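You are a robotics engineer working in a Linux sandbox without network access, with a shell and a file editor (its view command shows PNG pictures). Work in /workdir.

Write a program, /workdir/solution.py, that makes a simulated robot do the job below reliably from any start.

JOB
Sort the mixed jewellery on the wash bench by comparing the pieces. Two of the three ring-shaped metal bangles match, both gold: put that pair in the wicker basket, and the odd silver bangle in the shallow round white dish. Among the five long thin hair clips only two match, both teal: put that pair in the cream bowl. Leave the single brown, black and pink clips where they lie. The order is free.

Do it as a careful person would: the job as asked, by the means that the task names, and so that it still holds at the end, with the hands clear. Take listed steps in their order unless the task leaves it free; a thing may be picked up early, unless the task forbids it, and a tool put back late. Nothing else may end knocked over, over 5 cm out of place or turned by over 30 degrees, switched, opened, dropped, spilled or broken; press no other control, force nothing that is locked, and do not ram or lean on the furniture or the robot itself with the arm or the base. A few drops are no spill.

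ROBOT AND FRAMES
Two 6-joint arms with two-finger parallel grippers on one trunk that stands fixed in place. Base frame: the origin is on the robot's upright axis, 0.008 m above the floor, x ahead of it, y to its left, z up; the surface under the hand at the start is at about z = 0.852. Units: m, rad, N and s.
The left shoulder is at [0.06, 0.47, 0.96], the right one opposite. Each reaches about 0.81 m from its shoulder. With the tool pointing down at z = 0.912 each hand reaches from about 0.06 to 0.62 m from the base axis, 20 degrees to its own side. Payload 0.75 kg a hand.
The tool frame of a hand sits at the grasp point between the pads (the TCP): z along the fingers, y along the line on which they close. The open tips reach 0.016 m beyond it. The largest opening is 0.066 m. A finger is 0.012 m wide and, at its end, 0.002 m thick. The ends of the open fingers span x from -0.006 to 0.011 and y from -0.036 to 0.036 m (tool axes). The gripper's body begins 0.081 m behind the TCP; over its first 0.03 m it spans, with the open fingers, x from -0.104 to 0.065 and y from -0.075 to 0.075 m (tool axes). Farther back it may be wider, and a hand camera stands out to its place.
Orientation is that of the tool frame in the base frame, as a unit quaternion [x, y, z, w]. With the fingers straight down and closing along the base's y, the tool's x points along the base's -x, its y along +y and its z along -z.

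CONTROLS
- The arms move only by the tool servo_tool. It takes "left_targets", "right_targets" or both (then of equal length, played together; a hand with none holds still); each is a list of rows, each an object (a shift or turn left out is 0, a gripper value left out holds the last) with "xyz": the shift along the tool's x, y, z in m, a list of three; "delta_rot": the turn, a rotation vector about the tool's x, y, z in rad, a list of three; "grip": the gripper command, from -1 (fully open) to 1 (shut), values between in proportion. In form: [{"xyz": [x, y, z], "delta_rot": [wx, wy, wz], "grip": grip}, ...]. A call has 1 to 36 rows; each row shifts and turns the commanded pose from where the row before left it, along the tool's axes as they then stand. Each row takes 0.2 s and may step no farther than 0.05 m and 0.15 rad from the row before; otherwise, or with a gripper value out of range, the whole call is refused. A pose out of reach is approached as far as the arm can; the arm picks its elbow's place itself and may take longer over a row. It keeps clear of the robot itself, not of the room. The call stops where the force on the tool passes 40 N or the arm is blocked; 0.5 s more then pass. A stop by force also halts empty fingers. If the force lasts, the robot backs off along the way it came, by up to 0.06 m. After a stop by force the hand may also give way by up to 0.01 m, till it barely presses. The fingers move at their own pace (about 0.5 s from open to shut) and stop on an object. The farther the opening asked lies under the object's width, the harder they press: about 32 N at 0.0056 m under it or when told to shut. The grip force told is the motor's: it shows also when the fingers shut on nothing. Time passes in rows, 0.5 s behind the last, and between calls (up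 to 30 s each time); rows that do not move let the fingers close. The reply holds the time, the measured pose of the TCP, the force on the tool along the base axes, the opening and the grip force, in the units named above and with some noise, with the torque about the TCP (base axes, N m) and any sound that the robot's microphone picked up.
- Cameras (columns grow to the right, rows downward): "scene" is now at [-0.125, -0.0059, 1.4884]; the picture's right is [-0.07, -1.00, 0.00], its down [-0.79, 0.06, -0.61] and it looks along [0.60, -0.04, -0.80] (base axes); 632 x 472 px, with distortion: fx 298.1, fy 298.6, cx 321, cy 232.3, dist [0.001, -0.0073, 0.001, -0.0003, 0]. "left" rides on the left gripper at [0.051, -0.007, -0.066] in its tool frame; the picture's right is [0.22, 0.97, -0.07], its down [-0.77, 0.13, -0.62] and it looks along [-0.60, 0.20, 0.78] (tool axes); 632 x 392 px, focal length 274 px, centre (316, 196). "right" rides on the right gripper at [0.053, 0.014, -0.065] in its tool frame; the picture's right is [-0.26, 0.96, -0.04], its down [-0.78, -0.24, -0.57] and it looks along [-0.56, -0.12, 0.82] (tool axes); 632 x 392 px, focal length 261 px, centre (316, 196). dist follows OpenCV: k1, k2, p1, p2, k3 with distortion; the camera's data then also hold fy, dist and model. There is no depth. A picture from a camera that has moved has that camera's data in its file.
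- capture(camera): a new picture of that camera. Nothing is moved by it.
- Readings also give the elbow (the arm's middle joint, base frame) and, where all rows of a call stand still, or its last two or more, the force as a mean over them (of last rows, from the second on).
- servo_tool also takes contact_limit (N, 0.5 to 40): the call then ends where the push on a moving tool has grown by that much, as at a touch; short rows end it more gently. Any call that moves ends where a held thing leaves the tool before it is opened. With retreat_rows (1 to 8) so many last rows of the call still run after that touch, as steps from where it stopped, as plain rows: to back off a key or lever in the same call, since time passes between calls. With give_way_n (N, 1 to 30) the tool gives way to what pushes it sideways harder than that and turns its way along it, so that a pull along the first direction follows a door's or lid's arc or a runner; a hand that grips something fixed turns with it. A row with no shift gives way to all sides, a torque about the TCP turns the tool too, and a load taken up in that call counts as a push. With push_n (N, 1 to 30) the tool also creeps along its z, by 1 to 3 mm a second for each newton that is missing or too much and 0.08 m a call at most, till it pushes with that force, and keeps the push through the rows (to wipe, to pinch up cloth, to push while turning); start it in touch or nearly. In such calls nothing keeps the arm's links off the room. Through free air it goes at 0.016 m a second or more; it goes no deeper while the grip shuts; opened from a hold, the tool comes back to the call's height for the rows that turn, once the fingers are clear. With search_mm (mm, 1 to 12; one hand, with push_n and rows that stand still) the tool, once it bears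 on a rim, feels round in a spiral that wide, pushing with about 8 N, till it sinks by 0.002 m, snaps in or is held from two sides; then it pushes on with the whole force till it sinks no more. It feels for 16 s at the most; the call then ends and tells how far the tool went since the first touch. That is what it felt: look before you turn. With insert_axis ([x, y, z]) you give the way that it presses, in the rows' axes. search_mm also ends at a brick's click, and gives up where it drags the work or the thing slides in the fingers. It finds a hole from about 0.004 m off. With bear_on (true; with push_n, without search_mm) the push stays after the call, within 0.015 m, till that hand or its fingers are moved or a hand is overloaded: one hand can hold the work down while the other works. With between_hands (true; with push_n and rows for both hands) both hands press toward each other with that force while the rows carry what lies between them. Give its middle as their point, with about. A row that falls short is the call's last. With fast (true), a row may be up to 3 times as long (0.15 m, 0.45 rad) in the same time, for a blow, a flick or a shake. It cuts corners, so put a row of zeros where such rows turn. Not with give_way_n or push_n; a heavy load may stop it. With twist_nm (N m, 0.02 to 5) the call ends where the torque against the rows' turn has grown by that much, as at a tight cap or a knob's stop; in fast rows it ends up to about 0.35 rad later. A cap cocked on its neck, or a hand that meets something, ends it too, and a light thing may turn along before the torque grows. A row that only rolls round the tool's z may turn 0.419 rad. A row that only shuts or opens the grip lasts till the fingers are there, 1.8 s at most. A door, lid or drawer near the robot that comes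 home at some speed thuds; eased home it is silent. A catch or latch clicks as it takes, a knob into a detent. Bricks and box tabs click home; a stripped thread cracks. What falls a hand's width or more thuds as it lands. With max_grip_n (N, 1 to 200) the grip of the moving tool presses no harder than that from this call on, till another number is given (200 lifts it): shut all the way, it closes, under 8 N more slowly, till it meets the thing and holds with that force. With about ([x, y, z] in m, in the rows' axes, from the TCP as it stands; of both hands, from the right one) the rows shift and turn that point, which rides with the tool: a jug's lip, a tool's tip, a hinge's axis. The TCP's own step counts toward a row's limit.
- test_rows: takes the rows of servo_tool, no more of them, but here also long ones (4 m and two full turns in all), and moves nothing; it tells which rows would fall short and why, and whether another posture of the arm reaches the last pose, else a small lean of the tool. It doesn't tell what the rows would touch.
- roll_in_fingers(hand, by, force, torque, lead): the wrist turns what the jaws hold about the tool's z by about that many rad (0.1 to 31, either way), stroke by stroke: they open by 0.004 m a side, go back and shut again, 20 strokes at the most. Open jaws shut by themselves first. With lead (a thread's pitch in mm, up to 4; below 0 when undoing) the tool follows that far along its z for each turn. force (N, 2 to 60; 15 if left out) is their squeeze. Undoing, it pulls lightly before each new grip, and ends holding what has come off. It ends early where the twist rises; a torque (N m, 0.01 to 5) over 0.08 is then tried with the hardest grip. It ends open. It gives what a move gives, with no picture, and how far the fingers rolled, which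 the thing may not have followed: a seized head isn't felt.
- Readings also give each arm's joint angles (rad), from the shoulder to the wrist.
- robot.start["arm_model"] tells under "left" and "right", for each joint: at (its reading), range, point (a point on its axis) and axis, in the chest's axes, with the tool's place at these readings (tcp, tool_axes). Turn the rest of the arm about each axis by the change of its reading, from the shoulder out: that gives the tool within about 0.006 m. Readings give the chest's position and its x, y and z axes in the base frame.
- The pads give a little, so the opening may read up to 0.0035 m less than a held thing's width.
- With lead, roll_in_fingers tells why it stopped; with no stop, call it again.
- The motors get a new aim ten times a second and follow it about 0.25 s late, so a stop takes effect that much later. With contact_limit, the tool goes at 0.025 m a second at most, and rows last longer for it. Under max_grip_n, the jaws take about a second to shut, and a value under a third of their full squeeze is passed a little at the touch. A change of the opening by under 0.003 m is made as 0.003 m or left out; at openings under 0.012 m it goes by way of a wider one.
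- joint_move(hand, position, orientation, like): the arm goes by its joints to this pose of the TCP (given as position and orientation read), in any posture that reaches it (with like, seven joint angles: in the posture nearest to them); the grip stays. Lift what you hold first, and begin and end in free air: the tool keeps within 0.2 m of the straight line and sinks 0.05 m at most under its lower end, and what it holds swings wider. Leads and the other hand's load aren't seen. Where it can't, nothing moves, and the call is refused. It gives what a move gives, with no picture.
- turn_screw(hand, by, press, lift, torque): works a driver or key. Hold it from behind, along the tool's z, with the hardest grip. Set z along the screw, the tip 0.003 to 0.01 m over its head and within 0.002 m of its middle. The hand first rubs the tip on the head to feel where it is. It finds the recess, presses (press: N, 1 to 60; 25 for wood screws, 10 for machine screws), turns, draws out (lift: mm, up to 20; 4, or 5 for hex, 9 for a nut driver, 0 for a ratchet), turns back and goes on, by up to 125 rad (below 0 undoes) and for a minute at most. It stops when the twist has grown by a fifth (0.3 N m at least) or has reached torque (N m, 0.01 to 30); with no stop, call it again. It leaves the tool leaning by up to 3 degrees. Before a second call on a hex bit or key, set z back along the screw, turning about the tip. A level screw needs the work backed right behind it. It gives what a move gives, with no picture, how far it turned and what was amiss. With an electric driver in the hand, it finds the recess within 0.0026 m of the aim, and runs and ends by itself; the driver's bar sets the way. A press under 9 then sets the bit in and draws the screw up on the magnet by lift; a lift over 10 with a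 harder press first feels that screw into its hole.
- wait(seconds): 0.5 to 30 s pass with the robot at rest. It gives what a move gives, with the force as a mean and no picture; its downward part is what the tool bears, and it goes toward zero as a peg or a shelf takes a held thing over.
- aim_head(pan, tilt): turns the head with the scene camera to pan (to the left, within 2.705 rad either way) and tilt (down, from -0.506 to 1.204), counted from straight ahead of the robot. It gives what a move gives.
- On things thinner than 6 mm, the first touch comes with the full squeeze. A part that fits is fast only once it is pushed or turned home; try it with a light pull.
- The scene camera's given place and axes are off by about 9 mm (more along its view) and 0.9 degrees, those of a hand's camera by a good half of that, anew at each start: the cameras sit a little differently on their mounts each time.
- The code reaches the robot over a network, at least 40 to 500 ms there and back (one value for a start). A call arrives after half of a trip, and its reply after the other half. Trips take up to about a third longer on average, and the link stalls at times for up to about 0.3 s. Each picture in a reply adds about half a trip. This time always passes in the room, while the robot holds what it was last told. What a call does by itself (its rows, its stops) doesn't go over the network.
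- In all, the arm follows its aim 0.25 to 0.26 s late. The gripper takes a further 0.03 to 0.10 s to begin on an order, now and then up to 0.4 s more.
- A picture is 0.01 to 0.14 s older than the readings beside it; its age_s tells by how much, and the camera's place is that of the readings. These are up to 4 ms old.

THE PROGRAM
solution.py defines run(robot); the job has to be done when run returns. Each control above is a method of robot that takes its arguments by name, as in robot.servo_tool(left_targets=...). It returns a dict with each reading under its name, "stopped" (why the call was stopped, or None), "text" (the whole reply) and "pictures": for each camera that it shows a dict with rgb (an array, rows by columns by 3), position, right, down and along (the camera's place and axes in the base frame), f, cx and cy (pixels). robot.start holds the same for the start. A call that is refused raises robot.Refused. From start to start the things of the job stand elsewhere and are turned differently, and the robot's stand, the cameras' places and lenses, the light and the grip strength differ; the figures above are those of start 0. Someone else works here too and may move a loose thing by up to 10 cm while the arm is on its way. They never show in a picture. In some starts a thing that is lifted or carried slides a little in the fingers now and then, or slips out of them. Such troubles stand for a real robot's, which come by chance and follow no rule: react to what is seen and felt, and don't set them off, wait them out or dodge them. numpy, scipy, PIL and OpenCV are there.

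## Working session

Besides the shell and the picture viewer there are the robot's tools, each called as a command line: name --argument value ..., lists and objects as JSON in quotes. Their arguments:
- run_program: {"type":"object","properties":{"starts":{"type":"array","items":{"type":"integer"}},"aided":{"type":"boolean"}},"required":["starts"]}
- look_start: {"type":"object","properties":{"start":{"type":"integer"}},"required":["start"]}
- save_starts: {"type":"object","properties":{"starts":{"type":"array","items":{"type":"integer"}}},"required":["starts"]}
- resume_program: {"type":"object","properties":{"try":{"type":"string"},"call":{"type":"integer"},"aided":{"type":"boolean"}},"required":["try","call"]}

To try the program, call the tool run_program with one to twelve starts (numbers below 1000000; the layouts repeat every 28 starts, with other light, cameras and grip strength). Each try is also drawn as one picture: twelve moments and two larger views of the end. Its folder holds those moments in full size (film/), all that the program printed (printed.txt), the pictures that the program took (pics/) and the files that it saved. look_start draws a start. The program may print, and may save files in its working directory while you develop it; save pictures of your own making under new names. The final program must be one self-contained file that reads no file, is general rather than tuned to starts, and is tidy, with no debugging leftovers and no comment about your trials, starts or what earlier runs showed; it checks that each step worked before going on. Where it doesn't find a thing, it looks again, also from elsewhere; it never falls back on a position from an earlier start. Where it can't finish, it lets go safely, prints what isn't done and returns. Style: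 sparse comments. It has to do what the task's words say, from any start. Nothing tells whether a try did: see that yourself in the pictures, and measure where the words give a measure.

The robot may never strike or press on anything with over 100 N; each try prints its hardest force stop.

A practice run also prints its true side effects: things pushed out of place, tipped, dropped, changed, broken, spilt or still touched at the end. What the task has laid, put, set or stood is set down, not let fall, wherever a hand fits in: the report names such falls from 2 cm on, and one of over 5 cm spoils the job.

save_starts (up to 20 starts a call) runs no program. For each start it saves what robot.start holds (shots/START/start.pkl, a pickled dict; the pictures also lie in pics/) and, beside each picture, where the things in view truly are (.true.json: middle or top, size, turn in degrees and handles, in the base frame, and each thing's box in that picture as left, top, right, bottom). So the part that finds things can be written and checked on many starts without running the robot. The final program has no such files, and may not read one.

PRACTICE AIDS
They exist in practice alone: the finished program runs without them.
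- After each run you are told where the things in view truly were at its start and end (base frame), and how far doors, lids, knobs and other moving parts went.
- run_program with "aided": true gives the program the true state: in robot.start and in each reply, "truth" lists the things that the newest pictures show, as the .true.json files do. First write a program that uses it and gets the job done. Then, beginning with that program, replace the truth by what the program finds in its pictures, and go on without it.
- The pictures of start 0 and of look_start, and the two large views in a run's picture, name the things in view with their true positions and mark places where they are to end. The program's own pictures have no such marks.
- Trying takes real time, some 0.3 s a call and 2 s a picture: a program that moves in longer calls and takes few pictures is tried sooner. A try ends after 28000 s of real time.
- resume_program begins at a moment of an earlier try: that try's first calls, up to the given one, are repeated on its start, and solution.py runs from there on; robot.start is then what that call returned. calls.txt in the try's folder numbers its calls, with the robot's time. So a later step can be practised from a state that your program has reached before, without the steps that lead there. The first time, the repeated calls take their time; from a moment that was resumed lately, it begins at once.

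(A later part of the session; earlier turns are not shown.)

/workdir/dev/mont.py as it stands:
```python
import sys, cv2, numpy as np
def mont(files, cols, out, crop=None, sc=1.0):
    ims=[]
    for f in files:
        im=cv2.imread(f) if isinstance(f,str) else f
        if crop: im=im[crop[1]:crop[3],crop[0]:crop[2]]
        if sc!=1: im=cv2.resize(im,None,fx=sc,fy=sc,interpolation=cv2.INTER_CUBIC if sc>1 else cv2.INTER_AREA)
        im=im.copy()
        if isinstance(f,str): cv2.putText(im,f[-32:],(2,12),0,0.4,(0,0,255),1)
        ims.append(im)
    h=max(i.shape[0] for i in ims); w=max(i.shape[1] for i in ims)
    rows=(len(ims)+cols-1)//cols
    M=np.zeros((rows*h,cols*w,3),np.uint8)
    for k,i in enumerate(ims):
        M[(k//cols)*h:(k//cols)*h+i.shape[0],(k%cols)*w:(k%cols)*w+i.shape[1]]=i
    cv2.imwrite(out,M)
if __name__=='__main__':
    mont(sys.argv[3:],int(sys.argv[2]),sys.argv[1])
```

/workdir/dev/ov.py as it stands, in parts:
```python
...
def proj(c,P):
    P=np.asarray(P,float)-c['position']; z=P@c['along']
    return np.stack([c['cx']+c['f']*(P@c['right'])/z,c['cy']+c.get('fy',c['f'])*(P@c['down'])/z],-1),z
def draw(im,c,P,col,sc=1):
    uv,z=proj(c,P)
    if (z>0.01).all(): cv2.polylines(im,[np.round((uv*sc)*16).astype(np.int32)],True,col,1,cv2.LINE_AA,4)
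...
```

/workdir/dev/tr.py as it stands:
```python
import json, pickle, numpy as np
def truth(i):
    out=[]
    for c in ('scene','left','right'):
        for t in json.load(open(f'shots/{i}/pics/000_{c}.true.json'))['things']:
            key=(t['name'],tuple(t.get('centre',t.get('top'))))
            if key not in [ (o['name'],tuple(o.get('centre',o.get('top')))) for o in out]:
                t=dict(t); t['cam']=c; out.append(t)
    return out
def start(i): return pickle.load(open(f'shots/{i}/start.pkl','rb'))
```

View /workdir/dev/m0.png

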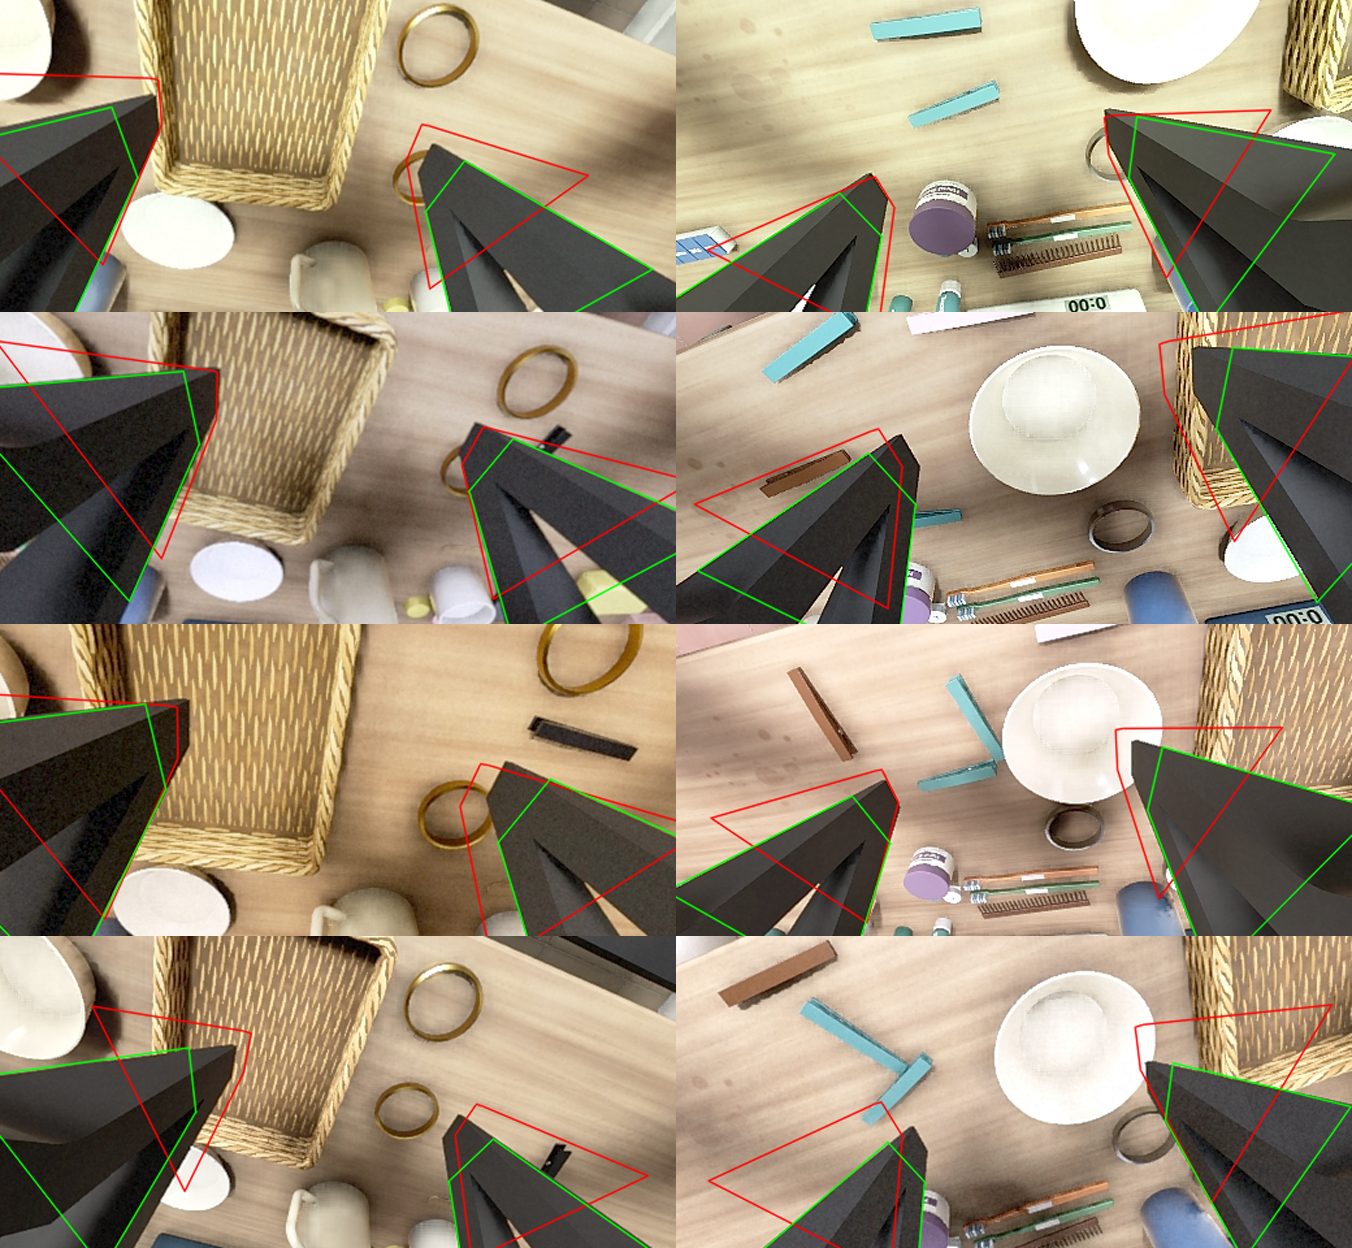

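```bash
cd /workdir; cat > dev/fing.py <<'E'
import sys,glob,itertools; sys.path.insert(0,'dev')
from ov import *; from tr import *
from scipy.spatial.transform import Rotation as Ro
from scipy.optimize import least_squares
np.set_printoptions(precision=4,suppress=True,linewidth=200)
def item(c,s,h):
    R=Ro.from_quat(s[h+'_orientation']).as_matrix()
    cam=dict(c,position=R.T@(c['position']-s[h+'_position']),right=R.T@c['right'],down=R.T@c['down'],along=R.T@c['along'])
    return cam,cv2.GaussianBlur(np.sqrt(c['rgb'][...,0].astype('f4'))/5,(0,0),.7),s[h+'_opening']
G=[[item(start(i)['pictures'][h],start(i),h)] for i in range(28) for h in ('left','right')]
log=pickle.load(open('runs/004_start0/log.pkl','rb'))
for k in (2,3,4,21,22,23): c,r,s=log[k]; G[c=='right'].append(item(r['pictures'][c],s,c))
V=np.array([[.0085,.002,.016],[.019,.019,-.028],[.0085,0,.016],[-.002,0,.016],[-.016,.002,-.028]])
t=np.linspace(.05,.8,16)[:,None]
def pts(cam,w,V,off):
    cam=dict(cam,position=cam['position']+off); P=[];N=[]
    for sg in (1,-1):
        uv,_=proj(cam,(V+[0,w/2,0])*[1,sg,1]); mid=uv[[0,1,3,4]].mean(0)
        for a,b,k in ((0,1,1),(2,3,2),(3,4,1),(0,2,4))[:4]:
            if w<.04 and a in (2,3): continue
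            p=(uv[a]+(uv[b]-uv[a])*t)[k//2::k]; n=(uv[b]-uv[a])[::-1]*[1,-1]; n/=np.linalg.norm(n); n*=np.sign(n@(uv[a]-mid))
            P.append(p); N.append(n+0*p)
    return np.concatenate(P),np.concatenate(N)
def smp(g,q): q=q.astype('f4'); return cv2.remap(g,q[...,0],q[...,1],cv2.INTER_LINEAR,borderMode=cv2.BORDER_REPLICATE)
def score(it,V,off,d):
    p,n=pts(it[0],it[2],V,off); v=smp(it[1],np.stack([p+n*d,p-n*d])); return np.tanh(v[0]-v[1]).mean()
def climb(f,x,step,dirs):
    best=f(x)
    for it in range(30):
        v,k=max((f(x+d*step),k) for k,d in enumerate(dirs))
        if v<=best+1e-5: break
        best,x=v,x+dirs[k]*step
    return x,best
dirs=np.array([d for d in itertools.product((-1,0,1),repeat=3) if any(d)],float)
O=np.zeros((56,3))
for k,g in enumerate(G):
    for step,d in ((.003,16),(.0015,8),(.0007,4)): O[k],_=climb(lambda o:score(g[0],V,o,d),O[k],step,dirs)
free=[0,1,3,4,6,7,9,12,13]
def mk(x):
    W=V.ravel().copy(); W[free]=x[:9]; W[10]=W[7]; return W.reshape(5,3)
for rng in (12,6,4,3):
    obs=[]
    for k,g in enumerate(G):
        for it in g:
            p,n=pts(it[0],it[2],V,O[k]); ds=np.arange(-rng,rng+.1,.25); v=smp(it[1],p+ds[:,None,None]*n); gr=v[4:]-v[:-4]
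            obs.append((k,it,p+n*ds[2:-2][gr.argmax(0)][:,None],gr.max(0)>.15))
    def res(x):
        W=mk(x); Oo=x[9:].reshape(-1,3); r=[Oo.ravel()*300]
        for k,it,q,ok in obs:
            p,n=pts(it[0],it[2],W,Oo[k]); r.append(((q-p)*n).sum(1)*ok)
        return np.concatenate(r)
    sol=least_squares(res,np.r_[V.ravel()[free],O.ravel()],loss='soft_l1',x_scale=.001,max_nfev=8); V=mk(sol.x); O=sol.x[9:].reshape(-1,3)
    print(rng,np.median(np.abs(sol.fun)),O.mean(0),O.std(0))
print(V,np.abs(O).max(0),O[:2]); np.save('dev/O.npy',O)
ims=[]
for k,j in ((0,0),(0,3),(1,2),(3,0),(14,0),(15,0)):
    cam,g,w=G[k][j]; im=(255*(cam['rgb'][...,::-1]/255.)**.6).astype('u1').copy()
    for sg in (1,-1): draw(im,dict(cam,position=cam['position']+O[k]),((V+[0,w/2,0])*[1,sg,1])[[1,0,2,3,4]],(0,255,0))
    ims.append(im[80:300,100:540])
mont(ims,3,'dev/m0.png')
E
time python3 dev/fing.py
```

```text
12 0.4967965602568372 [ 0.001  -0.0004  0.0023] [0.0045 0.0034 0.0051]
6 0.42412929241311514 [ 0.     -0.0004  0.0014] [0.0047 0.0033 0.0053]
4 0.4241190278866144 [ 0.     -0.0004  0.0013] [0.0047 0.0033 0.0053]
3 0.42791708299822445 [ 0.     -0.0004  0.0012] [0.0047 0.0033 0.0053]
[[ 0.0075  0.0014  0.016 ]
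 [ 0.0161  0.0213 -0.028 ]
 [ 0.0078 -0.0005  0.016 ]
 [-0.0021 -0.0005  0.016 ]
 [-0.0178  0.0038 -0.028 ]] [0.0109 0.0089 0.0134] [[-0.0003 -0.0012  0.0074]
 [-0.0035 -0.0002  0.0016]]
real	0m41.484s
user	0m46.732s
sys	0m0.324s
```

View /workdir/dev/m0.png

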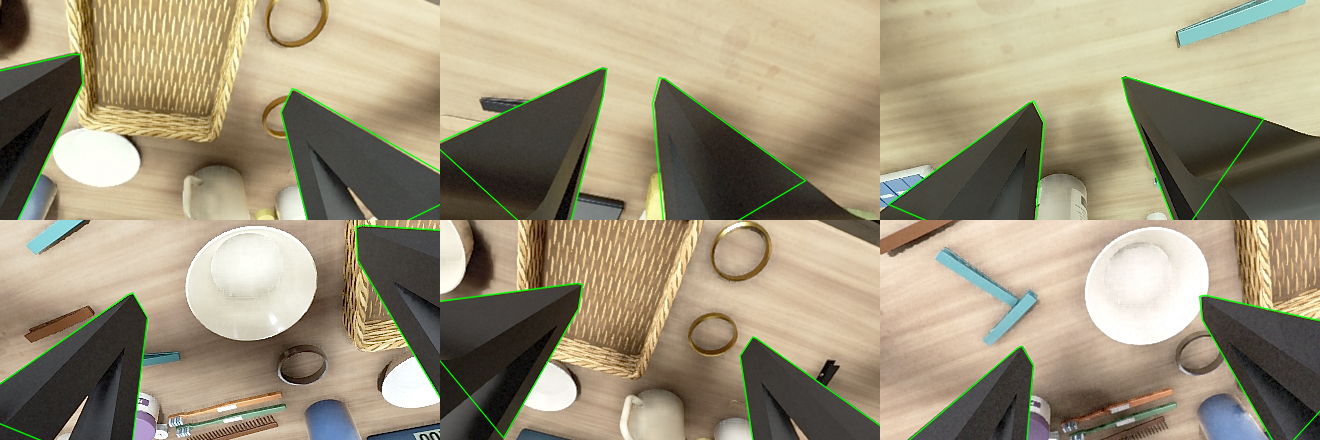

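```bash
cd /workdir; mkdir -p src; cat > src/a_see.py <<'E'
"""Sorts the bangles and the teal hair clips into the basket, the dish and the bowl.

Things are kept in the bench frame: x and y as the scene camera sees them, z from the bench top.
Its origin in the base frame is refined by the hand cameras and by touch.
"""
import itertools
from dataclasses import dataclass

import cv2
import numpy as np
from scipy import ndimage
from scipy.spatial.transform import Rotation

HOME_OF = {"gold": "basket", "silver": "dish", "teal": "bowl"}
WANTED = {"gold": 2, "silver": 1, "teal": 2}
NAME = {"gold": "gold bangle", "silver": "silver bangle", "teal": "teal clip"}

NOMINAL_BENCH_Z = 0.86
RING_OUT, RING_IN, RING_MID, RING_HEIGHT = 0.035, 0.031, 0.033, 0.012
CLIP_LENGTH, CLIP_WIDTH, CLIP_HEIGHT = 0.089, 0.012, 0.012
BASKET_HALF = np.array([0.110, 0.080])
RIM_RADIUS = {"bowl": 0.060, "dish": 0.054}
RIM_HEIGHT = {"basket": 0.050, "bowl": 0.052, "dish": 0.027}
FLOOR = 0.006
CLIP_IN_BOWL = 0.026

UP = np.array([0.0, 0.0, 1.0])
DOWN = np.diag([-1.0, 1.0, -1.0])
TIP = np.array([0.0028, 0.0, 0.016])
FULL_OPEN = 0.066
# Corners of one finger in the tool frame, y counted from its pad; the first five are its outline.
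FINGER = np.array([
    [0.0161, 0.0213, -0.028], [0.0075, 0.0014, 0.016], [0.0078, -0.0005, 0.016],
    [-0.0021, -0.0005, 0.016], [-0.0178, 0.0038, -0.028], [0.0180, 0.0038, -0.028],
    [-0.0178, 0.0213, -0.028], [0.0270, 0.0270, -0.038], [0.0270, 0.0040, -0.038],
    [-0.0300, 0.0050, -0.060], [-0.0300, 0.0270, -0.060], [0.0270, 0.0270, -0.054],
    [0.0270, 0.0050, -0.054]])

CELL = 0.003
GRID_CORNER = np.array([0.10, -0.72])
GRID = np.stack(np.meshgrid(GRID_CORNER[0] + CELL * np.arange(250),
                            GRID_CORNER[1] + CELL * np.arange(480), [0.0], indexing="ij"), -1)[:, :, 0]


@dataclass(eq=False)
class Thing:
    kind: str
    pos: np.ndarray  # middle of its underside
    yaw: float = 0.0
    scale: float = 1.0
    score: float = 0.0
    tint: float = 0.0


def apart(a, b):
    return np.linalg.norm((a - b)[..., :2], axis=-1)


def nearest(things, pos, within):
    return min((t for t in things if apart(t.pos, pos) < within), key=lambda t: apart(t.pos, pos), default=None)


def wrap(angle, period=2 * np.pi):
    return (angle + period / 2) % period - period / 2


def turn(axis, angle):
    return Rotation.from_rotvec(np.multiply.outer(angle, np.eye(3)[axis])).as_matrix()


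def circle(n):
    angle = np.arange(n) * 2 * np.pi / n
    return np.stack([np.cos(angle), np.sin(angle), 0 * angle], -1)


def lattice(*axes):
    return np.stack(np.meshgrid(*axes, indexing="ij"), -1).reshape(-1, len(axes))


def patch(middle, reach, step):
    ticks = np.arange(-round(reach / step), round(reach / step) + 1) * step
    return lattice(ticks, ticks, [0.0]).reshape(len(ticks), len(ticks), 3) + middle


def blur(image, sigma):
    return cv2.GaussianBlur(image.astype(np.float32), (0, 0), sigma)


def disc(radius):
    return cv2.getStructuringElement(cv2.MORPH_ELLIPSE, (2 * int(round(radius)) + 1,) * 2)


def climb(score, start, steps):
    """Pattern search for the maximum of a function that scores many rows of values at once."""
    moves = lattice(*[[0, -1, 1]] * len(start))
    best = np.array(start, float)
    for step in steps:
        for _ in range(12):
            values = score(best + moves * step)
            best = best + moves[values.argmax()] * step
            if values.argmax() == 0:
                break
    return best, float(values.max())


def peaks(values, floor, spacing, count):
    top = (values == ndimage.maximum_filter(values, spacing)) & (values > floor)
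    return [tuple(i) for i in np.argwhere(top)[np.argsort(-values[top])[:count]]]


def outline(thing):
    """Points on a thing, whose hull is about its shape."""
    if thing.kind == "teal":
        local = lattice(np.linspace(-0.5, 0.5, 9) * CLIP_LENGTH, [-CLIP_WIDTH / 2, CLIP_WIDTH / 2], [0, CLIP_HEIGHT])
    elif thing.kind == "basket":
        local = lattice([-1, 1], [-1, 1], [0, 1]) * [*BASKET_HALF, RIM_HEIGHT["basket"]]
    elif thing.kind in RIM_RADIUS:
        rim = circle(24) * RIM_RADIUS[thing.kind]
        local = np.vstack([0.55 * rim, rim + UP * RIM_HEIGHT[thing.kind]])
    else:
        local = np.vstack([circle(18) * RING_OUT, circle(18) * RING_OUT + UP * RING_HEIGHT])
    return thing.pos + thing.scale * local @ turn(2, thing.yaw).T


def inset(vessel, points):
    """How far points lie inside a vessel's rim, seen from above."""
    if vessel.kind == "basket":
        local = np.abs((points - vessel.pos) @ turn(2, vessel.yaw))[..., :2]
        return (BASKET_HALF * vessel.scale - local).min(-1)
    return RIM_RADIUS[vessel.kind] * vessel.scale - apart(points, vessel.pos)


class View:
    """A picture as log colours, with its camera and a mask of what the robot does not hide."""

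    def __init__(self, picture, shift):
        self.pos = np.array(picture["position"], float) + shift
        self.axes = np.array([picture[key] for key in ("right", "down", "along")], float)
        self.focal = np.array([picture["f"], picture.get("fy", picture["f"])], np.float32)
        self.middle = np.array([picture["cx"], picture["cy"]], np.float32)
        self.dist = np.array(picture.get("dist", (0, 0)), np.float32)
        self.log = np.log(blur(picture["rgb"], 0.7) + 10)
        red, green, self.blue = cv2.split(self.log)
        self.cool = self.blue - red
        self.green = 2 * green - 1.3 * red - 0.7 * self.blue
        self.teal = ((green - red > 0.17) & (self.cool > 0.1) & (self.blue - green < 0.75 * (green - red)))
        self.seen = np.ones_like(red)

    def project(self, points):
        local = ((points - self.pos) @ self.axes.T).astype(np.float32)
        flat = np.clip(local[..., :2] / np.maximum(local[..., 2:], 1e-3), -30, 30)
        r2 = np.minimum(flat[..., :1] ** 2 + flat[..., 1:] ** 2, 2.5)
        return flat * (1 + self.dist[0] * r2 + self.dist[1] * r2 ** 2) * self.focal + self.middle

    def pixel_size(self, point):
        return max(float((point - self.pos) @ self.axes[2]), 0.03) / float(self.focal[0])

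    @staticmethod
    def read(image, pixels):
        count = pixels.size // 2
        rows = np.resize(pixels.astype(np.float32), (count // 512 + 1, 512, 2))
        values = cv2.remap(image.astype(np.float32, copy=False), rows, None, cv2.INTER_LINEAR)
        return values.reshape(-1, *image.shape[2:])[:count].reshape(pixels.shape[:-1] + image.shape[2:])

    def at(self, image, points):
        return self.read(image, self.project(points))

    def sees(self, points):
        return self.at(self.seen, points) > 0.99

    def cover(self, hulls, margin):
        """Mask of the convex hulls of point sets, widened by a margin in pixels."""
        mask = np.zeros(self.seen.shape, np.uint8)
        for points in hulls:
            cv2.fillConvexPoly(mask, cv2.convexHull(np.round(self.project(points)).astype(np.int32)), 1)
        return cv2.dilate(mask, disc(margin)) > 0

    def hide(self, hulls, margin):
        self.seen[self.cover(hulls, margin)] = 0

    def edges(self, sigma, faint):
        """Edge directions as doubled-angle vectors, of unit length for clear edges, and the seen mask."""
        across, down = (cv2.Sobel(self.log, cv2.CV_32F, *order, scale=1 / 8) * self.seen[..., None]
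                        for order in ((1, 0), (0, 1)))
        xx, yy, xy = (blur((a * b).mean(-1), sigma) for a, b in ((across, across), (down, down), (across, down)))
        weight = self.seen / (xx + yy + faint ** 2)
        return np.dstack([(xx - yy) * weight, 2 * xy * weight, self.seen])


def camera_error(view, tool, axes, opening):
    """Shift of a hand camera in the tool frame that puts the fingers' outline on their picture."""
    corners = np.stack([(FINGER[:5] + [0, opening / 2, 0]) * [1, side, 1] for side in (1, -1)])
    light = np.exp(view.log[..., 0] / 2) / 5
    stations = np.r_[np.linspace(0.2, 0.97, 16), 1.3, 1.7, np.linspace(2.1, 2.9, 8), np.linspace(3.03, 3.8, 16)]
    edge, part = stations.astype(int), (stations % 1)[:, None]

    def contrast(shifts, gap):
        pixels = view.project(tool + (corners - shifts[:, None, None]) @ axes.T)
        first, run = pixels[:, :, edge], np.diff(pixels, axis=2)[:, :, edge]
        normal = run[..., ::-1] * [1, -1] / (np.linalg.norm(run, axis=-1, keepdims=True) + 1e-6)
        normal *= gap * np.sign(((first - pixels.mean(2, keepdims=True)) * normal).sum(-1, keepdims=True))
        spots = first + run * part
        return np.tanh(view.read(light, spots + normal) - view.read(light, spots - normal)).mean((1, 2))

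    ticks = np.arange(-8, 9) * 0.0025
    starts = lattice(ticks, ticks, ticks)
    fits = []
    for shift in starts[np.argsort(-contrast(starts, 7))[:6]]:
        for step, gap in ((0.0012, 5), (0.0006, 3), (0.0003, 1.5)):
            shift, score = climb(lambda s: contrast(s, gap), shift, [step])
        fits.append((shift, score))
    return max(fits, key=lambda fit: fit[1])


def edge_match(view, field, points, tangents):
    """How well the edges in a picture run along curves; hidden parts count a little against."""
    pixels = view.project(points)
    run = view.project(points + 0.001 * tangents) - pixels
    dx, dy = run[..., 0], run[..., 1]
    found = view.read(field, pixels)
    match = (found[..., 0] * (dy * dy - dx * dx) - found[..., 1] * 2 * dx * dy) / (dx * dx + dy * dy + 1e-9)
    return match.mean(-1) / np.maximum(0.15 + 0.85 * found[..., 2].mean(-1), 0.55)


def ring_match(view, field, places):
    out = circle(36)
    facing = (out @ (view.pos - places.mean(0)) > RING_OUT)[:, None]
    rims = np.vstack([out * RING_OUT + UP * RING_HEIGHT, out * RING_IN + UP * RING_HEIGHT,
                      out * np.where(facing, RING_OUT, RING_IN)])
    return edge_match(view, field, places[:, None] + rims, np.tile(np.cross(UP, out), (3, 1)))


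def find_rings(view, area, depth=0.0):
    """Bangles lying at the places of a grid, or up to depth above or below; tint is low for gold."""
    middle = area.mean((0, 1))
    step, size = area[1, 0, 0] - area[0, 0, 0], view.pixel_size(middle)
    coarse = view.edges(max(1.0, 0.6 * step / size), 0.012)
    fine, sharp = view.edges(1.0, 0.015), view.edges(1.0, 0.06)
    out = circle(24)
    top = out * RING_MID + UP * RING_HEIGHT * (1.0 if size < 0.002 else 0.5)
    starts = []
    for rise in np.linspace(-depth, depth, 2 * round(depth / 0.005) + 1):
        places = area + (view.pos - area) * rise / (view.pos[2] - middle[2])
        match = np.array([edge_match(view, coarse, row[:, None] + top, np.cross(UP, out)) for row in places])
        starts += [(match[i], places[i]) for i in peaks(match, 0.2, int(0.02 / step), 16)]
    rings = []
    for _, place in sorted(starts, key=lambda start: -start[0])[:16]:
        ray = (view.pos - place) / np.linalg.norm(view.pos - place)
        basis = np.array([[1, 0, 0], [0, 1, 0], 2 * ray * (depth > 0)])
        for field, steps in ((fine, (0.002, 0.001)), (sharp, (0.0007, 0.0003))):
            place = place + climb(lambda m: ring_match(view, field, place + m @ basis), np.zeros(3), steps)[0] @ basis
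        if abs(place[2] - middle[2]) <= depth + 0.004:
            rings.append(Thing("ring", place, score=float(ring_match(view, fine, place[None])[0])))
    kept = []
    for ring in sorted(rings, key=lambda ring: -ring.score):
        if ring.score > 0.3 and not nearest(kept, ring.pos, 0.025) and is_hollow(view, ring):
            kept.append(ring)
    return kept


def is_hollow(view, ring):
    """Whether the same ground shows within a ring as around it; also notes the ring's tint."""
    def colour(*circles):
        points = ring.pos + np.vstack([circle(36) * r + UP * z for r, z in circles])
        return view.at(view.log, points)[view.sees(points)]

    band, within = colour((RING_MID, 0.006), (RING_MID, 0.010)), colour((0.006, 0.006), (0.013, 0.006))
    around = colour((0.050, 0.006), (0.056, 0.006))
    if min(len(band), len(within), len(around)) < 10:
        return False
    ground = np.median(within, 0)
    ring.tint = float(np.median(band[:, 2] - band[:, 0]) - (ground[2] - ground[0]))
    ring.kind = "gold" if ring.tint < -0.2 else "silver"
    change = around - ground
    unlike = np.linalg.norm(change - 0.8 * change.mean(1, keepdims=True), axis=1)
    ring.unlike = np.quantile(unlike, 0.3); ring.dark = np.median(band.mean(1)) - ground.mean(); ring.gcool = ground[2] - ground[0]  # DEV
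    return np.quantile(unlike, 0.3) < 0.16


def best_box(value, step, half, border, angles):
    """Best place and turn for a box that is high in a square patch of values, with a low border."""
    n = len(value)
    inner = tuple(2 * int(round(h / step - 0.5)) + 1 for h in half[::-1])
    outer = tuple(k + 2 * int(round(border / step)) for k in inner)
    best = (-np.inf, None, None)
    for angle in angles:
        warp = cv2.getRotationMatrix2D(((n - 1) / 2,) * 2, -np.degrees(angle), 1)
        turned = cv2.warpAffine(value.astype(np.float32), warp, (n, n))
        within, whole = (cv2.boxFilter(turned, -1, k, normalize=False, borderType=cv2.BORDER_CONSTANT)
                         for k in (inner, outer))
        score = blur(within / np.prod(inner) - (whole - within) / (np.prod(outer) - np.prod(inner)), 1.0) / 2
        index = np.unravel_index(score.argmax(), score.shape)
        if score[index] > best[0]:
            best = (float(score[index]), turn(2, angle)[:, :2] @ (np.array(index) - (n - 1) / 2) * step, angle)
    return best


def find_clips(view, area):
    """Teal rods of a clip's size that lie at the places of a grid."""
    lift, step = UP * CLIP_HEIGHT / 2, 0.0015
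    teal = view.teal * view.seen
    labels, _ = ndimage.label(view.at(teal, area + lift) > 0.5)
    sizes = np.bincount(labels.ravel()) * (area[1, 0, 0] - area[0, 0, 0]) ** 2
    clips = []
    for label in 1 + np.flatnonzero((sizes[1:] > 2e-4) & (sizes[1:] < 6e-3)):
        middle = area[labels == label].mean(0)
        points = patch(middle, 0.11, step)
        value = view.at(2 * teal - view.seen, points + lift)
        for _ in range(2):
            for clip in clips:
                value[on_clip(clip, points, 0.003) & (value > 0)] = 0
            half = (CLIP_LENGTH / 2, 0.007)
            _, _, yaw = best_box(value, step, half, 0.012, np.radians(np.arange(0, 180, 6)))
            score, offset, yaw = best_box(value, step, half, 0.012, yaw + np.radians(np.arange(-4, 5)))
            clip = Thing("teal", middle + offset, yaw, score=score)
            if score < 0.3 or value[on_clip(clip, points, 0)].mean() < 0.25:
                break
            centre_clip(clip, points, value)
            clip.tint = float(np.median(view.at(view.blue - view.log[..., 1], points[on_clip(clip, points, 0) & (value > 0)] + lift)))
            clips.append(clip)
    return sorted(clips, key=lambda clip: -clip.score)


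def on_clip(clip, points, margin):
    local = np.abs((points - clip.pos) @ turn(2, clip.yaw))
    return (local[..., 0] < CLIP_LENGTH / 2 + margin) & (local[..., 1] < CLIP_WIDTH / 2 + margin)


def centre_clip(clip, points, value):
    """Lays a clip's axis on the middle line of its teal strip and notes the strip's length."""
    axes = turn(2, clip.yaw)
    local = (points - clip.pos) @ axes
    strip = np.abs(local[..., 1]) < 0.015
    slices = []
    for along in np.arange(-0.042, 0.043, 0.006):
        cut = strip & (np.abs(local[..., 0] - along) < 0.003)
        if np.abs(value[cut]).mean() > 0.85 and 0.2 < (value[cut] > 0).mean() < 0.8:
            slices.append((along, local[..., 1][cut & (value > 0)].mean()))
    if len(slices) >= 5:
        along, across = np.array(slices).T
        slope = np.median([(across[j] - across[i]) / (along[j] - along[i])
                           for i, j in itertools.combinations(range(len(along)), 2)])
        clip.pos = clip.pos + axes[:, 1] * np.median(across - slope * along)
        clip.yaw += np.arctan(slope)


def rim_contrast(view, places, radii, gap):
    """How clearly circles part a pale inside from a darker outside."""
    out = circle(40)
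    pale = np.dstack([view.blue, view.seen])
    inner, outer, deep = (view.at(pale, places[:, None] + out * radius[:, None, None])
                          for radius in (radii - gap, radii + gap, radii * 0.75))
    seen = inner[..., 1] * outer[..., 1] > 0.98
    inside = np.where(deep[..., 1] > 0.99, np.minimum(inner[..., 0], deep[..., 0] + 0.4), inner[..., 0])
    return (np.tanh((inside - outer[..., 0]) / 0.35) * seen).mean(1) / np.maximum(0.15 + 0.85 * seen.mean(1), 0.45)


def find_rims(view, area, kind, count):
    """Pale round vessels of about the size of the given kind that stand at the places of a grid."""
    step, lift, radius = area[1, 0, 0] - area[0, 0, 0], UP * RIM_HEIGHT[kind], RIM_RADIUS[kind]
    coarse = np.array([rim_contrast(view, row + lift, np.full(len(row), radius), 0.011) for row in area])
    found = []
    for index in peaks(coarse, 0.25, int(0.04 / step), count):
        fit = np.r_[area[index][:2], radius]
        for gap in (0.007, max(0.002, 1.5 * view.pixel_size(area[index]))):
            fit, score = climb(lambda f: rim_contrast(view, f * [1, 1, 0] + lift, f[:, 2], gap), fit, (0.002, 0.0007))
        vessel = Thing(kind, fit * [1, 1, 0], scale=fit[2] / radius, score=score)
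        points = vessel.pos + lift + np.vstack([circle(24) * fit[2] * part for part in (0.3, 0.6, 0.8)])
        points = points[view.sees(points)]
        if 0.82 < vessel.scale < 1.18 and score > 0.45 and len(points):
            vessel.tint = float(np.median(view.at(view.cool, points)))
            found.append(vessel)
    return sorted(found, key=lambda vessel: -vessel.score)


def wood_colour(view):
    """The bench top's usual cool, green and roughness values, and the picture's roughness."""
    grey = view.log.mean(-1)
    rough = blur(np.abs(grey - blur(grey, 1.5)), 1.2)
    points = lattice(np.arange(0.30, 0.52, 0.01), np.arange(-0.6, 0.6, 0.01), [0.0])
    points = points[view.sees(points)]
    return [np.median(view.at(image, points)) for image in (view.cool, view.green, rough)] + [rough]


def find_basket(view, middle, reach):
    """The basket in a scene picture: a rough, warm-coloured box on the smooth wood."""
    cool, green, smooth, rough = wood_colour(view)
    wicker = np.clip(rough / smooth - 2.5, -1, 1)
    wicker = np.minimum(wicker, np.clip((cool + 0.1 - view.cool) / 0.08, -1, 1))
    wicker = np.minimum(wicker, np.clip((blur(view.green, 1.0) - green + 0.08) / 0.05, -1, 1))
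    lift = UP * RIM_HEIGHT["basket"]
    value = view.at(wicker * view.seen, patch(middle, reach + 0.15, 0.005) + lift / 2)
    score, offset, yaw = best_box(value, 0.005, BASKET_HALF + [0.02, 0.003], 0.025, np.radians(np.arange(-90, 90, 5)))
    if score < 0.3:
        return None

    ticks = np.linspace(-0.8, 0.8, 16)
    rim = np.vstack([lattice(ticks, [-1, 1], [0]), lattice([-1, 1], ticks, [0])])
    outward = np.trunc(rim)
    straw = np.dstack([view.green - 0.5 * view.cool + 0.3 * view.log[..., 1], view.seen])

    def bright_rim(fits):
        axes = turn(2, fits[:, 2] * 8).transpose(0, 2, 1)
        edge = rim * [*BASKET_HALF, 0] * (1 + 8 * fits[:, 3, None, None])
        on, inside, outside = (view.at(straw, fits[:, None, :3] * [1, 1, 0] + lift + (edge + outward * by) @ axes)
                               for by in (-0.005, -0.02, 0.009))
        ridge = sum(np.tanh((on[..., 0] - off[..., 0]) / 0.3) * (on[..., 1] * off[..., 1] > 0.98)
                    for off in (inside, outside))
        return ridge.mean(1) - 100 * fits[:, 3] ** 2

    ticks = np.arange(-2, 3) * 0.006
    starts = np.r_[(middle + offset)[:2], yaw / 8, 0] + lattice(ticks * 1.5, ticks, ticks, ticks)
    fit, _ = climb(bright_rim, starts[bright_rim(starts).argmax()], (0.003, 0.001))
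    return Thing("basket", fit[:3] * [1, 1, 0], fit[2] * 8, 1 + 8 * fit[3], score)
E
cat > dev/t_scene.py <<'E'
import sys,glob,time; sys.path[:0]=['dev','src']
from tr import *; from mont import *
from a_see import *
np.set_printoptions(precision=3,suppress=True,linewidth=220)
def hulls(s):
    H=[]
    for h,y in (('left',.47),('right',-.47)):
        R=Rotation.from_quat(s[h+'_orientation']).as_matrix(); p=np.array(s[h+'_position'])
        for sg in (1,-1): H.append(p+((FINGER+[0,.033,0])*[1,sg,1])@R.T)
        H.append(p+lattice([-.03,.03],[-.075,.075],[-.06,-.11])@R.T); H.append(p+lattice([-.11,.06],[-.03,.03],[-.06,-.2])@R.T)
        c=lattice([-1,1],[-1,1],[-1,1])*.03; e=np.array(s[h+'_elbow']); H+= [np.r_[c+e,c+p-.2*R[:,2]],np.r_[c+e,c+[.06,y,.96]]]
    return H
for i in range(int(sys.argv[1]),int(sys.argv[2])):
    s=start(i); T=truth(i); t0=time.time()
    v=View(s['pictures']['scene'],-UP*.86); v.hide(hulls(s),7)
    def err(t,name):
        L=[np.array(x.get('centre',x.get('top'))) for x in T if x['name'] in name]
        e=min((t.pos-l for l in L),key=lambda e:np.hypot(*e[:2]))[:2]
        return ('%d,%d'%tuple(e*1000) if np.hypot(*e)<.06 else 'FP(%.2f,%.2f)'%tuple(t.pos[:2]))
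    A=GRID[20:200,30:450]
    b=find_basket(v,np.array([.42,0,0]),.3); tb=[x for x in T if x['name']=='guest basket' and 'top' in x][0]
    print(i,'B',b and (err(b,['guest basket']),'%.2f yaw %d sc %.2f'%(b.score,np.degrees(wrap(b.yaw-np.radians(tb['yaw']),np.pi)),b.scale-tb['size'][0]/.196)),
      'V',['%s s%.2f r%.2f t%.2f'%(err(t,['salts bowl','spare soap dish']),t.score,t.scale,t.tint) for t in find_rims(v,A[::2,::2],'bowl',8)])
    print('   R',['%s s%.2f t%.2f u%.2f d%.2f'%(err(t,['bangle']),t.score,t.tint,t.unlike,t.dark) for t in find_rings(v,A)],
      'C',['%s s%.2f t%.2f'%(err(t,['hair clip']),t.score,t.tint) for t in find_clips(v,A)],'%.1fs'%(time.time()-t0))
E
python3 dev/t_scene.py 0 14 | tr -d "'"
```

```text
0 B (20,-7, 0.47 yaw 0 sc -0.03) V [-14,-4 s0.88 r1.02 t-0.03, FP(0.60,-0.40) s0.67 r1.05 t0.03, FP(0.59,-0.55) s0.56 r0.89 t-0.00, FP(0.60,-0.56) s0.49 r0.94 t-0.00, FP(0.21,-0.24) s0.46 r0.90 t-0.25]
   R [-14,-13 s0.91 t-0.21 u0.07 d-0.43, -19,-4 s0.89 t-0.05 u0.02 d-0.41, -19,-15 s0.73 t-0.27 u0.11 d-0.39, FP(0.59,0.31) s0.50 t-0.02 u0.13 d-0.11, FP(0.28,0.48) s0.48 t0.04 u0.13 d0.24, FP(0.23,-0.60) s0.44 t0.02 u0.06 d0.14, FP(0.56,0.58) s0.42 t-0.01 u0.06 d0.04, FP(0.69,0.47) s0.38 t0.00 u0.05 d0.01] C [-11,-3 s0.80 t-0.02, -13,-1 s0.79 t-0.02, FP(0.17,-0.07) s0.56 t-0.08, FP(0.67,-0.44) s0.56 t-0.01, FP(0.69,-0.46) s0.44 t-0.01] 0.6s
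1 B (FP(0.48,0.00), 0.37 yaw -88 sc -0.06) V [18,-3 s0.98 r1.08 t-0.13, FP(0.57,0.17) s0.67 r0.93 t-0.19, 0,13 s0.63 r1.05 t0.00, FP(0.65,0.51) s0.61 r0.89 t-0.04, FP(0.60,0.30) s0.59 r1.01 t-0.02, FP(0.53,-0.34) s0.55 r1.05 t0.06, FP(0.59,0.55) s0.51 r1.03 t-0.45, FP(0.26,0.35) s0.47 r0.89 t-0.37]
   R [11,5 s0.93 t-0.58 u0.04 d-0.79, 15,6 s0.80 t-0.49 u0.10 d-0.65, FP(0.38,-0.14) s0.54 t-0.10 u0.14 d-0.16, FP(0.60,0.62) s0.43 t-0.01 u0.07 d-0.02, FP(0.31,0.49) s0.41 t0.02 u0.09 d0.11, FP(0.62,0.58) s0.39 t0.02 u0.11 d0.00, FP(0.64,0.01) s0.39 t-0.00 u0.05 d-0.00, FP(0.67,-0.46) s0.37 t-0.01 u0.06 d-0.07, FP(0.46,-0.16) s0.37 t-0.01 u0.05 d-0.03] C [17,-6 s0.81 t0.03, 25,-9 s0.74 t0.03] 0.6s
2 B (26,-4, 0.51 yaw 0 sc 0.00) V [-10,-2 s0.99 r1.04 t-0.16, -42,-2 s0.91 r0.88 t-0.06, FP(0.57,-0.22) s0.67 r1.09 t-0.51, FP(0.55,0.16) s0.54 r0.94 t-0.34, FP(0.49,-0.36) s0.52 r0.92 t-0.08, FP(0.60,0.29) s0.49 r1.03 t-0.10, FP(0.67,0.17) s0.49 r0.95 t-0.08, FP(0.67,0.14) s0.48 r0.99 t-0.07]
   R [-17,2 s0.90 t-0.43 u0.05 d-0.73, FP(0.35,-0.15) s0.50 t-0.04 u0.05 d-0.11, FP(0.63,0.33) s0.46 t-0.02 u0.13 d-0.10, FP(0.34,0.21) s0.43 t-0.06 u0.09 d-0.10, FP(0.56,-0.01) s0.42 t-0.01 u0.04 d-0.03, FP(0.38,0.21) s0.38 t-0.01 u0.13 d-0.15] C [-6,-8 s0.79 t0.02, FP(0.70,-0.46) s0.73 t0.04, -10,-2 s0.66 t0.02, FP(0.69,-0.53) s0.61 t-0.04, FP(0.74,-0.48) s0.37 t0.05] 0.6s
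3 B (-18,0, 0.38 yaw 0 sc 0.00) V [-12,2 s0.98 r1.07 t-0.21, -40,1 s0.96 r0.89 t-0.10, FP(0.57,0.34) s0.58 r0.96 t-0.52, FP(0.61,-0.43) s0.56 r0.98 t-0.13, FP(0.61,0.61) s0.54 r0.90 t-0.22, FP(0.50,-0.15) s0.50 r1.02 t-0.54, FP(0.61,0.57) s0.50 r1.10 t-0.23]
   R [-17,7 s0.92 t-0.41 u0.08 d-0.61, -18,6 s0.82 t-0.38 u0.11 d-0.43, FP(0.34,-0.08) s0.43 t-0.04 u0.05 d-0.09, FP(0.56,0.09) s0.37 t-0.01 u0.03 d-0.01, FP(0.27,0.57) s0.36 t0.04 u0.05 d0.07, FP(0.57,0.16) s0.36 t-0.05 u0.05 d-0.12, FP(0.52,0.49) s0.35 t-0.03 u0.04 d-0.09, FP(0.31,0.43) s0.34 t-0.05 u0.08 d-0.10, FP(0.68,-0.62) s0.34 t-0.02 u0.03 d-0.02] C [-9,0 s0.75 t-0.10, -10,0 s0.73 t-0.09] 0.5s
4 B (FP(0.45,0.06), 0.37 yaw -78 sc -0.07) V [-38,-5 s0.98 r0.88 t-0.05, -6,0 s0.94 r1.03 t-0.17, FP(0.63,-0.36) s0.66 r1.02 t-0.13, FP(0.61,0.47) s0.61 r0.82 t-0.17, FP(0.62,-0.53) s0.56 r0.99 t-0.07, FP(0.61,-0.57) s0.56 r0.97 t-0.04, FP(0.53,0.50) s0.53 r1.00 t-0.83]
   R [-6,-9 s0.91 t-0.21 u0.06 d-0.35, -7,-8 s0.75 t-0.10 u0.12 d0.11, -5,0 s0.71 t0.10 u0.06 d-0.09, FP(0.36,-0.15) s0.53 t-0.03 u0.07 d-0.06, FP(0.56,-0.02) s0.50 t-0.01 u0.06 d-0.04, FP(0.57,0.57) s0.43 t0.03 u0.11 d-0.01, FP(0.59,0.54) s0.41 t0.09 u0.03 d0.06, FP(0.49,0.15) s0.40 t-0.05 u0.15 d-0.21, FP(0.57,-0.04) s0.38 t-0.00 u0.08 d0.01] C [-1,0 s0.76 t-0.02, -5,4 s0.67 t-0.03] 0.5s
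5 B (-43,-24, 0.45 yaw 88 sc -0.07) V [1,2 s0.98 r1.02 t-0.09, FP(0.57,0.28) s0.67 r0.93 t-0.02, FP(0.58,0.28) s0.66 r0.95 t-0.02, -31,-22 s0.63 r0.92 t-0.00, FP(0.70,-0.36) s0.63 r1.03 t-0.12, FP(0.53,0.08) s0.60 r0.98 t-0.30, FP(0.63,-0.35) s0.59 r1.00 t-0.28, FP(0.65,-0.53) s0.57 r0.89 t-0.07]
   R [-6,0 s0.93 t-0.39 u0.04 d-0.65, -7,0 s0.85 t-0.29 u0.10 d-0.08, 2,6 s0.73 t0.13 u0.12 d0.08, FP(0.39,-0.21) s0.52 t-0.04 u0.04 d-0.10, FP(0.60,0.31) s0.52 t-0.03 u0.14 d-0.07, FP(0.36,0.55) s0.51 t0.00 u0.11 d0.05, FP(0.45,0.52) s0.42 t-0.00 u0.10 d-0.06, FP(0.27,0.49) s0.42 t0.06 u0.14 d0.15, FP(0.23,0.51) s0.42 t0.04 u0.08 d0.23, FP(0.60,0.40) s0.40 t-0.20 u0.13 d-0.28] C [10,-1 s0.81 t0.00, 11,0 s0.72 t0.01, FP(0.17,0.32) s0.63 t-0.08] 0.6s
6 B (-20,-3, 0.47 yaw 0 sc 0.01) V [-11,0 s0.99 r0.98 t-0.14, FP(0.60,-0.45) s0.66 r0.84 t-0.02, FP(0.69,0.32) s0.52 r0.90 t-0.12, FP(0.68,-0.26) s0.50 r1.00 t-0.04, FP(0.45,-0.60) s0.49 r1.12 t-0.46, FP(0.56,-0.47) s0.48 r0.98 t-0.07]
   R [-13,-3 s0.91 t-0.39 u0.05 d-0.56, -15,-1 s0.78 t-0.22 u0.10 d-0.05, FP(0.36,-0.10) s0.49 t-0.05 u0.03 d-0.11, FP(0.67,-0.61) s0.47 t0.01 u0.06 d0.04, FP(0.56,0.61) s0.46 t-0.01 u0.14 d-0.09, FP(0.65,0.62) s0.43 t-0.01 u0.04 d0.01, FP(0.66,-0.10) s0.40 t0.07 u0.11 d-0.07, FP(0.32,0.34) s0.37 t-0.00 u0.07 d-0.10] C [-6,-1 s0.76 t-0.02, -8,0 s0.59 t-0.05] 0.5s
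7 B (15,-9, 0.55 yaw 0 sc -0.04) V [FP(0.48,0.01) s0.98 r0.84 t-0.06, -29,-4 s0.97 r1.00 t-0.15, FP(0.53,-0.28) s0.59 r0.91 t-0.49, FP(0.47,0.02) s0.51 r1.07 t-0.06, FP(0.47,0.53) s0.47 r1.02 t-0.71]
   R [-27,-16 s0.93 t-0.22 u0.07 d-0.38, -34,-17 s0.82 t-0.28 u0.08 d-0.32, -38,-5 s0.81 t0.03 u0.06 d-0.21, FP(0.34,-0.14) s0.51 t-0.02 u0.02 d-0.08, FP(0.68,-0.16) s0.45 t0.01 u0.14 d-0.21, FP(0.47,0.59) s0.43 t0.01 u0.14 d-0.03, -6,44 s0.42 t-0.03 u0.10 d-0.24, FP(0.53,0.03) s0.41 t-0.00 u0.03 d-0.01, FP(0.51,0.01) s0.40 t-0.00 u0.03 d-0.05] C [26,6 s0.74 t-0.01, -23,-1 s0.73 t-0.00, FP(0.69,-0.01) s0.49 t0.24, FP(0.68,0.01) s0.41 t0.26] 0.5s
8 B (6,-2, 0.30 yaw 0 sc 0.03) V [-12,-5 s0.99 r0.92 t-0.07, 9,-3 s0.99 r1.03 t-0.28, FP(0.57,0.43) s0.67 r0.93 t-0.17, FP(0.55,0.40) s0.61 r0.98 t-0.27, FP(0.59,0.61) s0.57 r0.95 t-0.23, FP(0.61,0.26) s0.49 r1.07 t-0.46, FP(0.55,0.26) s0.47 r1.01 t-0.50]
   R [8,2 s0.89 t-0.50 u0.04 d-0.75, 10,2 s0.89 t-0.52 u0.03 d-0.71, 12,-3 s0.54 t0.21 u0.15 d-0.23, FP(0.40,-0.10) s0.44 t0.05 u0.13 d0.03, FP(0.60,0.11) s0.40 t-0.01 u0.04 d-0.01, FP(0.58,0.13) s0.36 t-0.02 u0.04 d-0.04, FP(0.46,0.45) s0.31 t0.02 u0.05 d0.11] C [14,-7 s0.74 t-0.05] 0.5s
9 B (FP(0.35,0.14), 0.36 yaw -87 sc 0.10) V [12,-9 s0.92 r1.11 t-0.11, FP(0.60,-0.30) s0.69 r0.99 t-0.42, -5,-1 s0.64 r1.00 t-0.05, FP(0.65,-0.56) s0.59 r0.92 t-0.06, FP(0.58,0.15) s0.49 r1.01 t-0.28, FP(0.22,0.53) s0.47 r1.02 t-0.24]
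   R [18,2 s0.81 t-0.63 u0.10 d-0.75, 19,-9 s0.74 t-0.01 u0.05 d-0.34, FP(0.65,0.55) s0.41 t0.10 u0.13 d0.10, -20,54 s0.40 t-0.04 u0.14 d-0.09, FP(0.41,-0.10) s0.37 t-0.02 u0.02 d-0.08, FP(0.49,-0.13) s0.34 t-0.06 u0.07 d-0.03] C [9,-12 s0.81 t-0.07, 9,-11 s0.48 t-0.09] 0.5s
10 B (26,-2, 0.30 yaw 0 sc -0.01) V [0,1 s0.83 r1.12 t-0.23, FP(0.61,0.39) s0.70 r1.01 t-0.04, FP(0.67,-0.39) s0.66 r1.01 t-0.09, FP(0.54,-0.15) s0.60 r1.11 t-0.36, FP(0.64,-0.43) s0.52 r0.95 t-0.08, FP(0.30,-0.05) s0.47 r1.03 t-0.39, FP(0.54,0.02) s0.47 r1.12 t-0.42]
   R [0,-2 s0.89 t-0.25 u0.03 d-0.49, FP(0.45,-0.13) s0.62 t0.06 u0.15 d0.21, FP(0.68,-0.51) s0.43 t0.04 u0.05 d-0.01, FP(0.52,-0.17) s0.43 t-0.02 u0.09 d-0.05, FP(0.62,-0.02) s0.41 t-0.01 u0.12 d-0.10, FP(0.29,0.20) s0.41 t-0.12 u0.13 d-0.24, -18,-54 s0.39 t-0.03 u0.13 d-0.08] C [2,-2 s0.81 t0.05] 0.5s
11 B (FP(0.48,0.11), 0.32 yaw 85 sc 0.09) V [20,3 s0.95 r1.15 t-0.12, -4,4 s0.88 r0.90 t0.07, FP(0.56,0.23) s0.77 r0.96 t-0.18, FP(0.58,0.39) s0.72 r1.11 t0.05, FP(0.56,-0.20) s0.59 r0.93 t-0.21, FP(0.60,0.61) s0.58 r0.94 t0.00, FP(0.54,-0.18) s0.55 r1.08 t-0.31]
   R [15,17 s0.91 t-0.41 u0.03 d-0.62, 19,17 s0.78 t-0.46 u0.08 d-0.59, FP(0.39,-0.13) s0.57 t-0.07 u0.15 d-0.14, FP(0.62,0.42) s0.56 t-0.01 u0.16 d-0.13, -30,-39 s0.42 t0.01 u0.08 d-0.09, FP(0.59,0.23) s0.40 t-0.02 u0.14 d0.06, FP(0.50,0.61) s0.39 t0.05 u0.14 d0.12, FP(0.33,0.59) s0.38 t0.04 u0.06 d0.11, FP(0.42,0.41) s0.36 t-0.01 u0.10 d0.18, FP(0.58,0.10) s0.35 t-0.01 u0.02 d-0.01, FP(0.50,0.53) s0.32 t-0.04 u0.05 d-0.09] C [20,1 s0.79 t-0.01, 23,2 s0.78 t-0.06, FP(0.18,0.31) s0.68 t-0.05, FP(0.18,0.41) s0.63 t-0.04, FP(0.20,0.06) s0.53 t-0.04, FP(0.18,0.25) s0.52 t-0.05, FP(0.20,0.13) s0.49 t-0.06] 0.6s
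12 B (38,-16, 0.43 yaw 1 sc 0.01) V [-1,-5 s0.97 r1.03 t-0.09, -28,-7 s0.97 r0.89 t-0.02, FP(0.54,0.59) s0.53 r1.02 t-0.64, FP(0.61,-0.51) s0.52 r1.05 t-0.05, FP(0.60,0.52) s0.49 r0.98 t-0.31]
   R [-2,-5 s0.91 t-0.46 u0.07 d-0.53, -4,-4 s0.81 t-0.39 u0.08 d-0.39, 0,-3 s0.76 t0.03 u0.11 d-0.39, FP(0.66,0.05) s0.45 t-0.03 u0.11 d-0.07, FP(0.33,-0.09) s0.43 t-0.09 u0.08 d-0.03, FP(0.58,0.31) s0.41 t-0.06 u0.15 d-0.28, FP(0.56,-0.39) s0.38 t0.00 u0.07 d-0.06] C [0,-8 s0.73 t-0.04, FP(0.71,-0.44) s0.67 t-0.14, 2,-8 s0.65 t-0.09, FP(0.72,-0.37) s0.61 t-0.09, FP(0.77,-0.40) s0.33 t-0.06] 0.5s
13 B (FP(0.48,0.06), 0.47 yaw 1 sc 0.02) V [33,-2 s0.90 r1.10 t-0.47, 7,-3 s0.68 r0.91 t-0.15, FP(0.54,0.30) s0.54 r1.01 t-0.62, FP(0.55,-0.30) s0.53 r1.03 t-0.20, FP(0.56,-0.02) s0.51 r1.00 t-0.61, FP(0.26,-0.33) s0.48 r0.93 t-0.53]
   R [31,2 s0.89 t-0.68 u0.06 d-0.66, FP(0.45,-0.11) s0.61 t-0.08 u0.10 d-0.10, FP(0.68,-0.44) s0.39 t-0.02 u0.08 d-0.11, FP(0.64,0.61) s0.37 t-0.00 u0.03 d-0.00, FP(0.70,-0.29) s0.35 t-0.02 u0.15 d-0.15, FP(0.44,0.61) s0.32 t-0.02 u0.02 d-0.08, FP(0.40,0.61) s0.32 t0.00 u0.03 d-0.03] C [32,-4 s0.78 t-0.10, 33,-4 s0.73 t-0.12] 0.5s/workdir/src/a_see.py:337: RuntimeWarning: Mean of empty slice.
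  if np.abs(value[cut]).mean() > 0.85 and 0.2 < (value[cut] > 0).mean() < 0.8:
numpy/_core/_methods.py:144: RuntimeWarning: invalid value encountered in divide
  ret = ret.dtype.type(ret / rcount)
```

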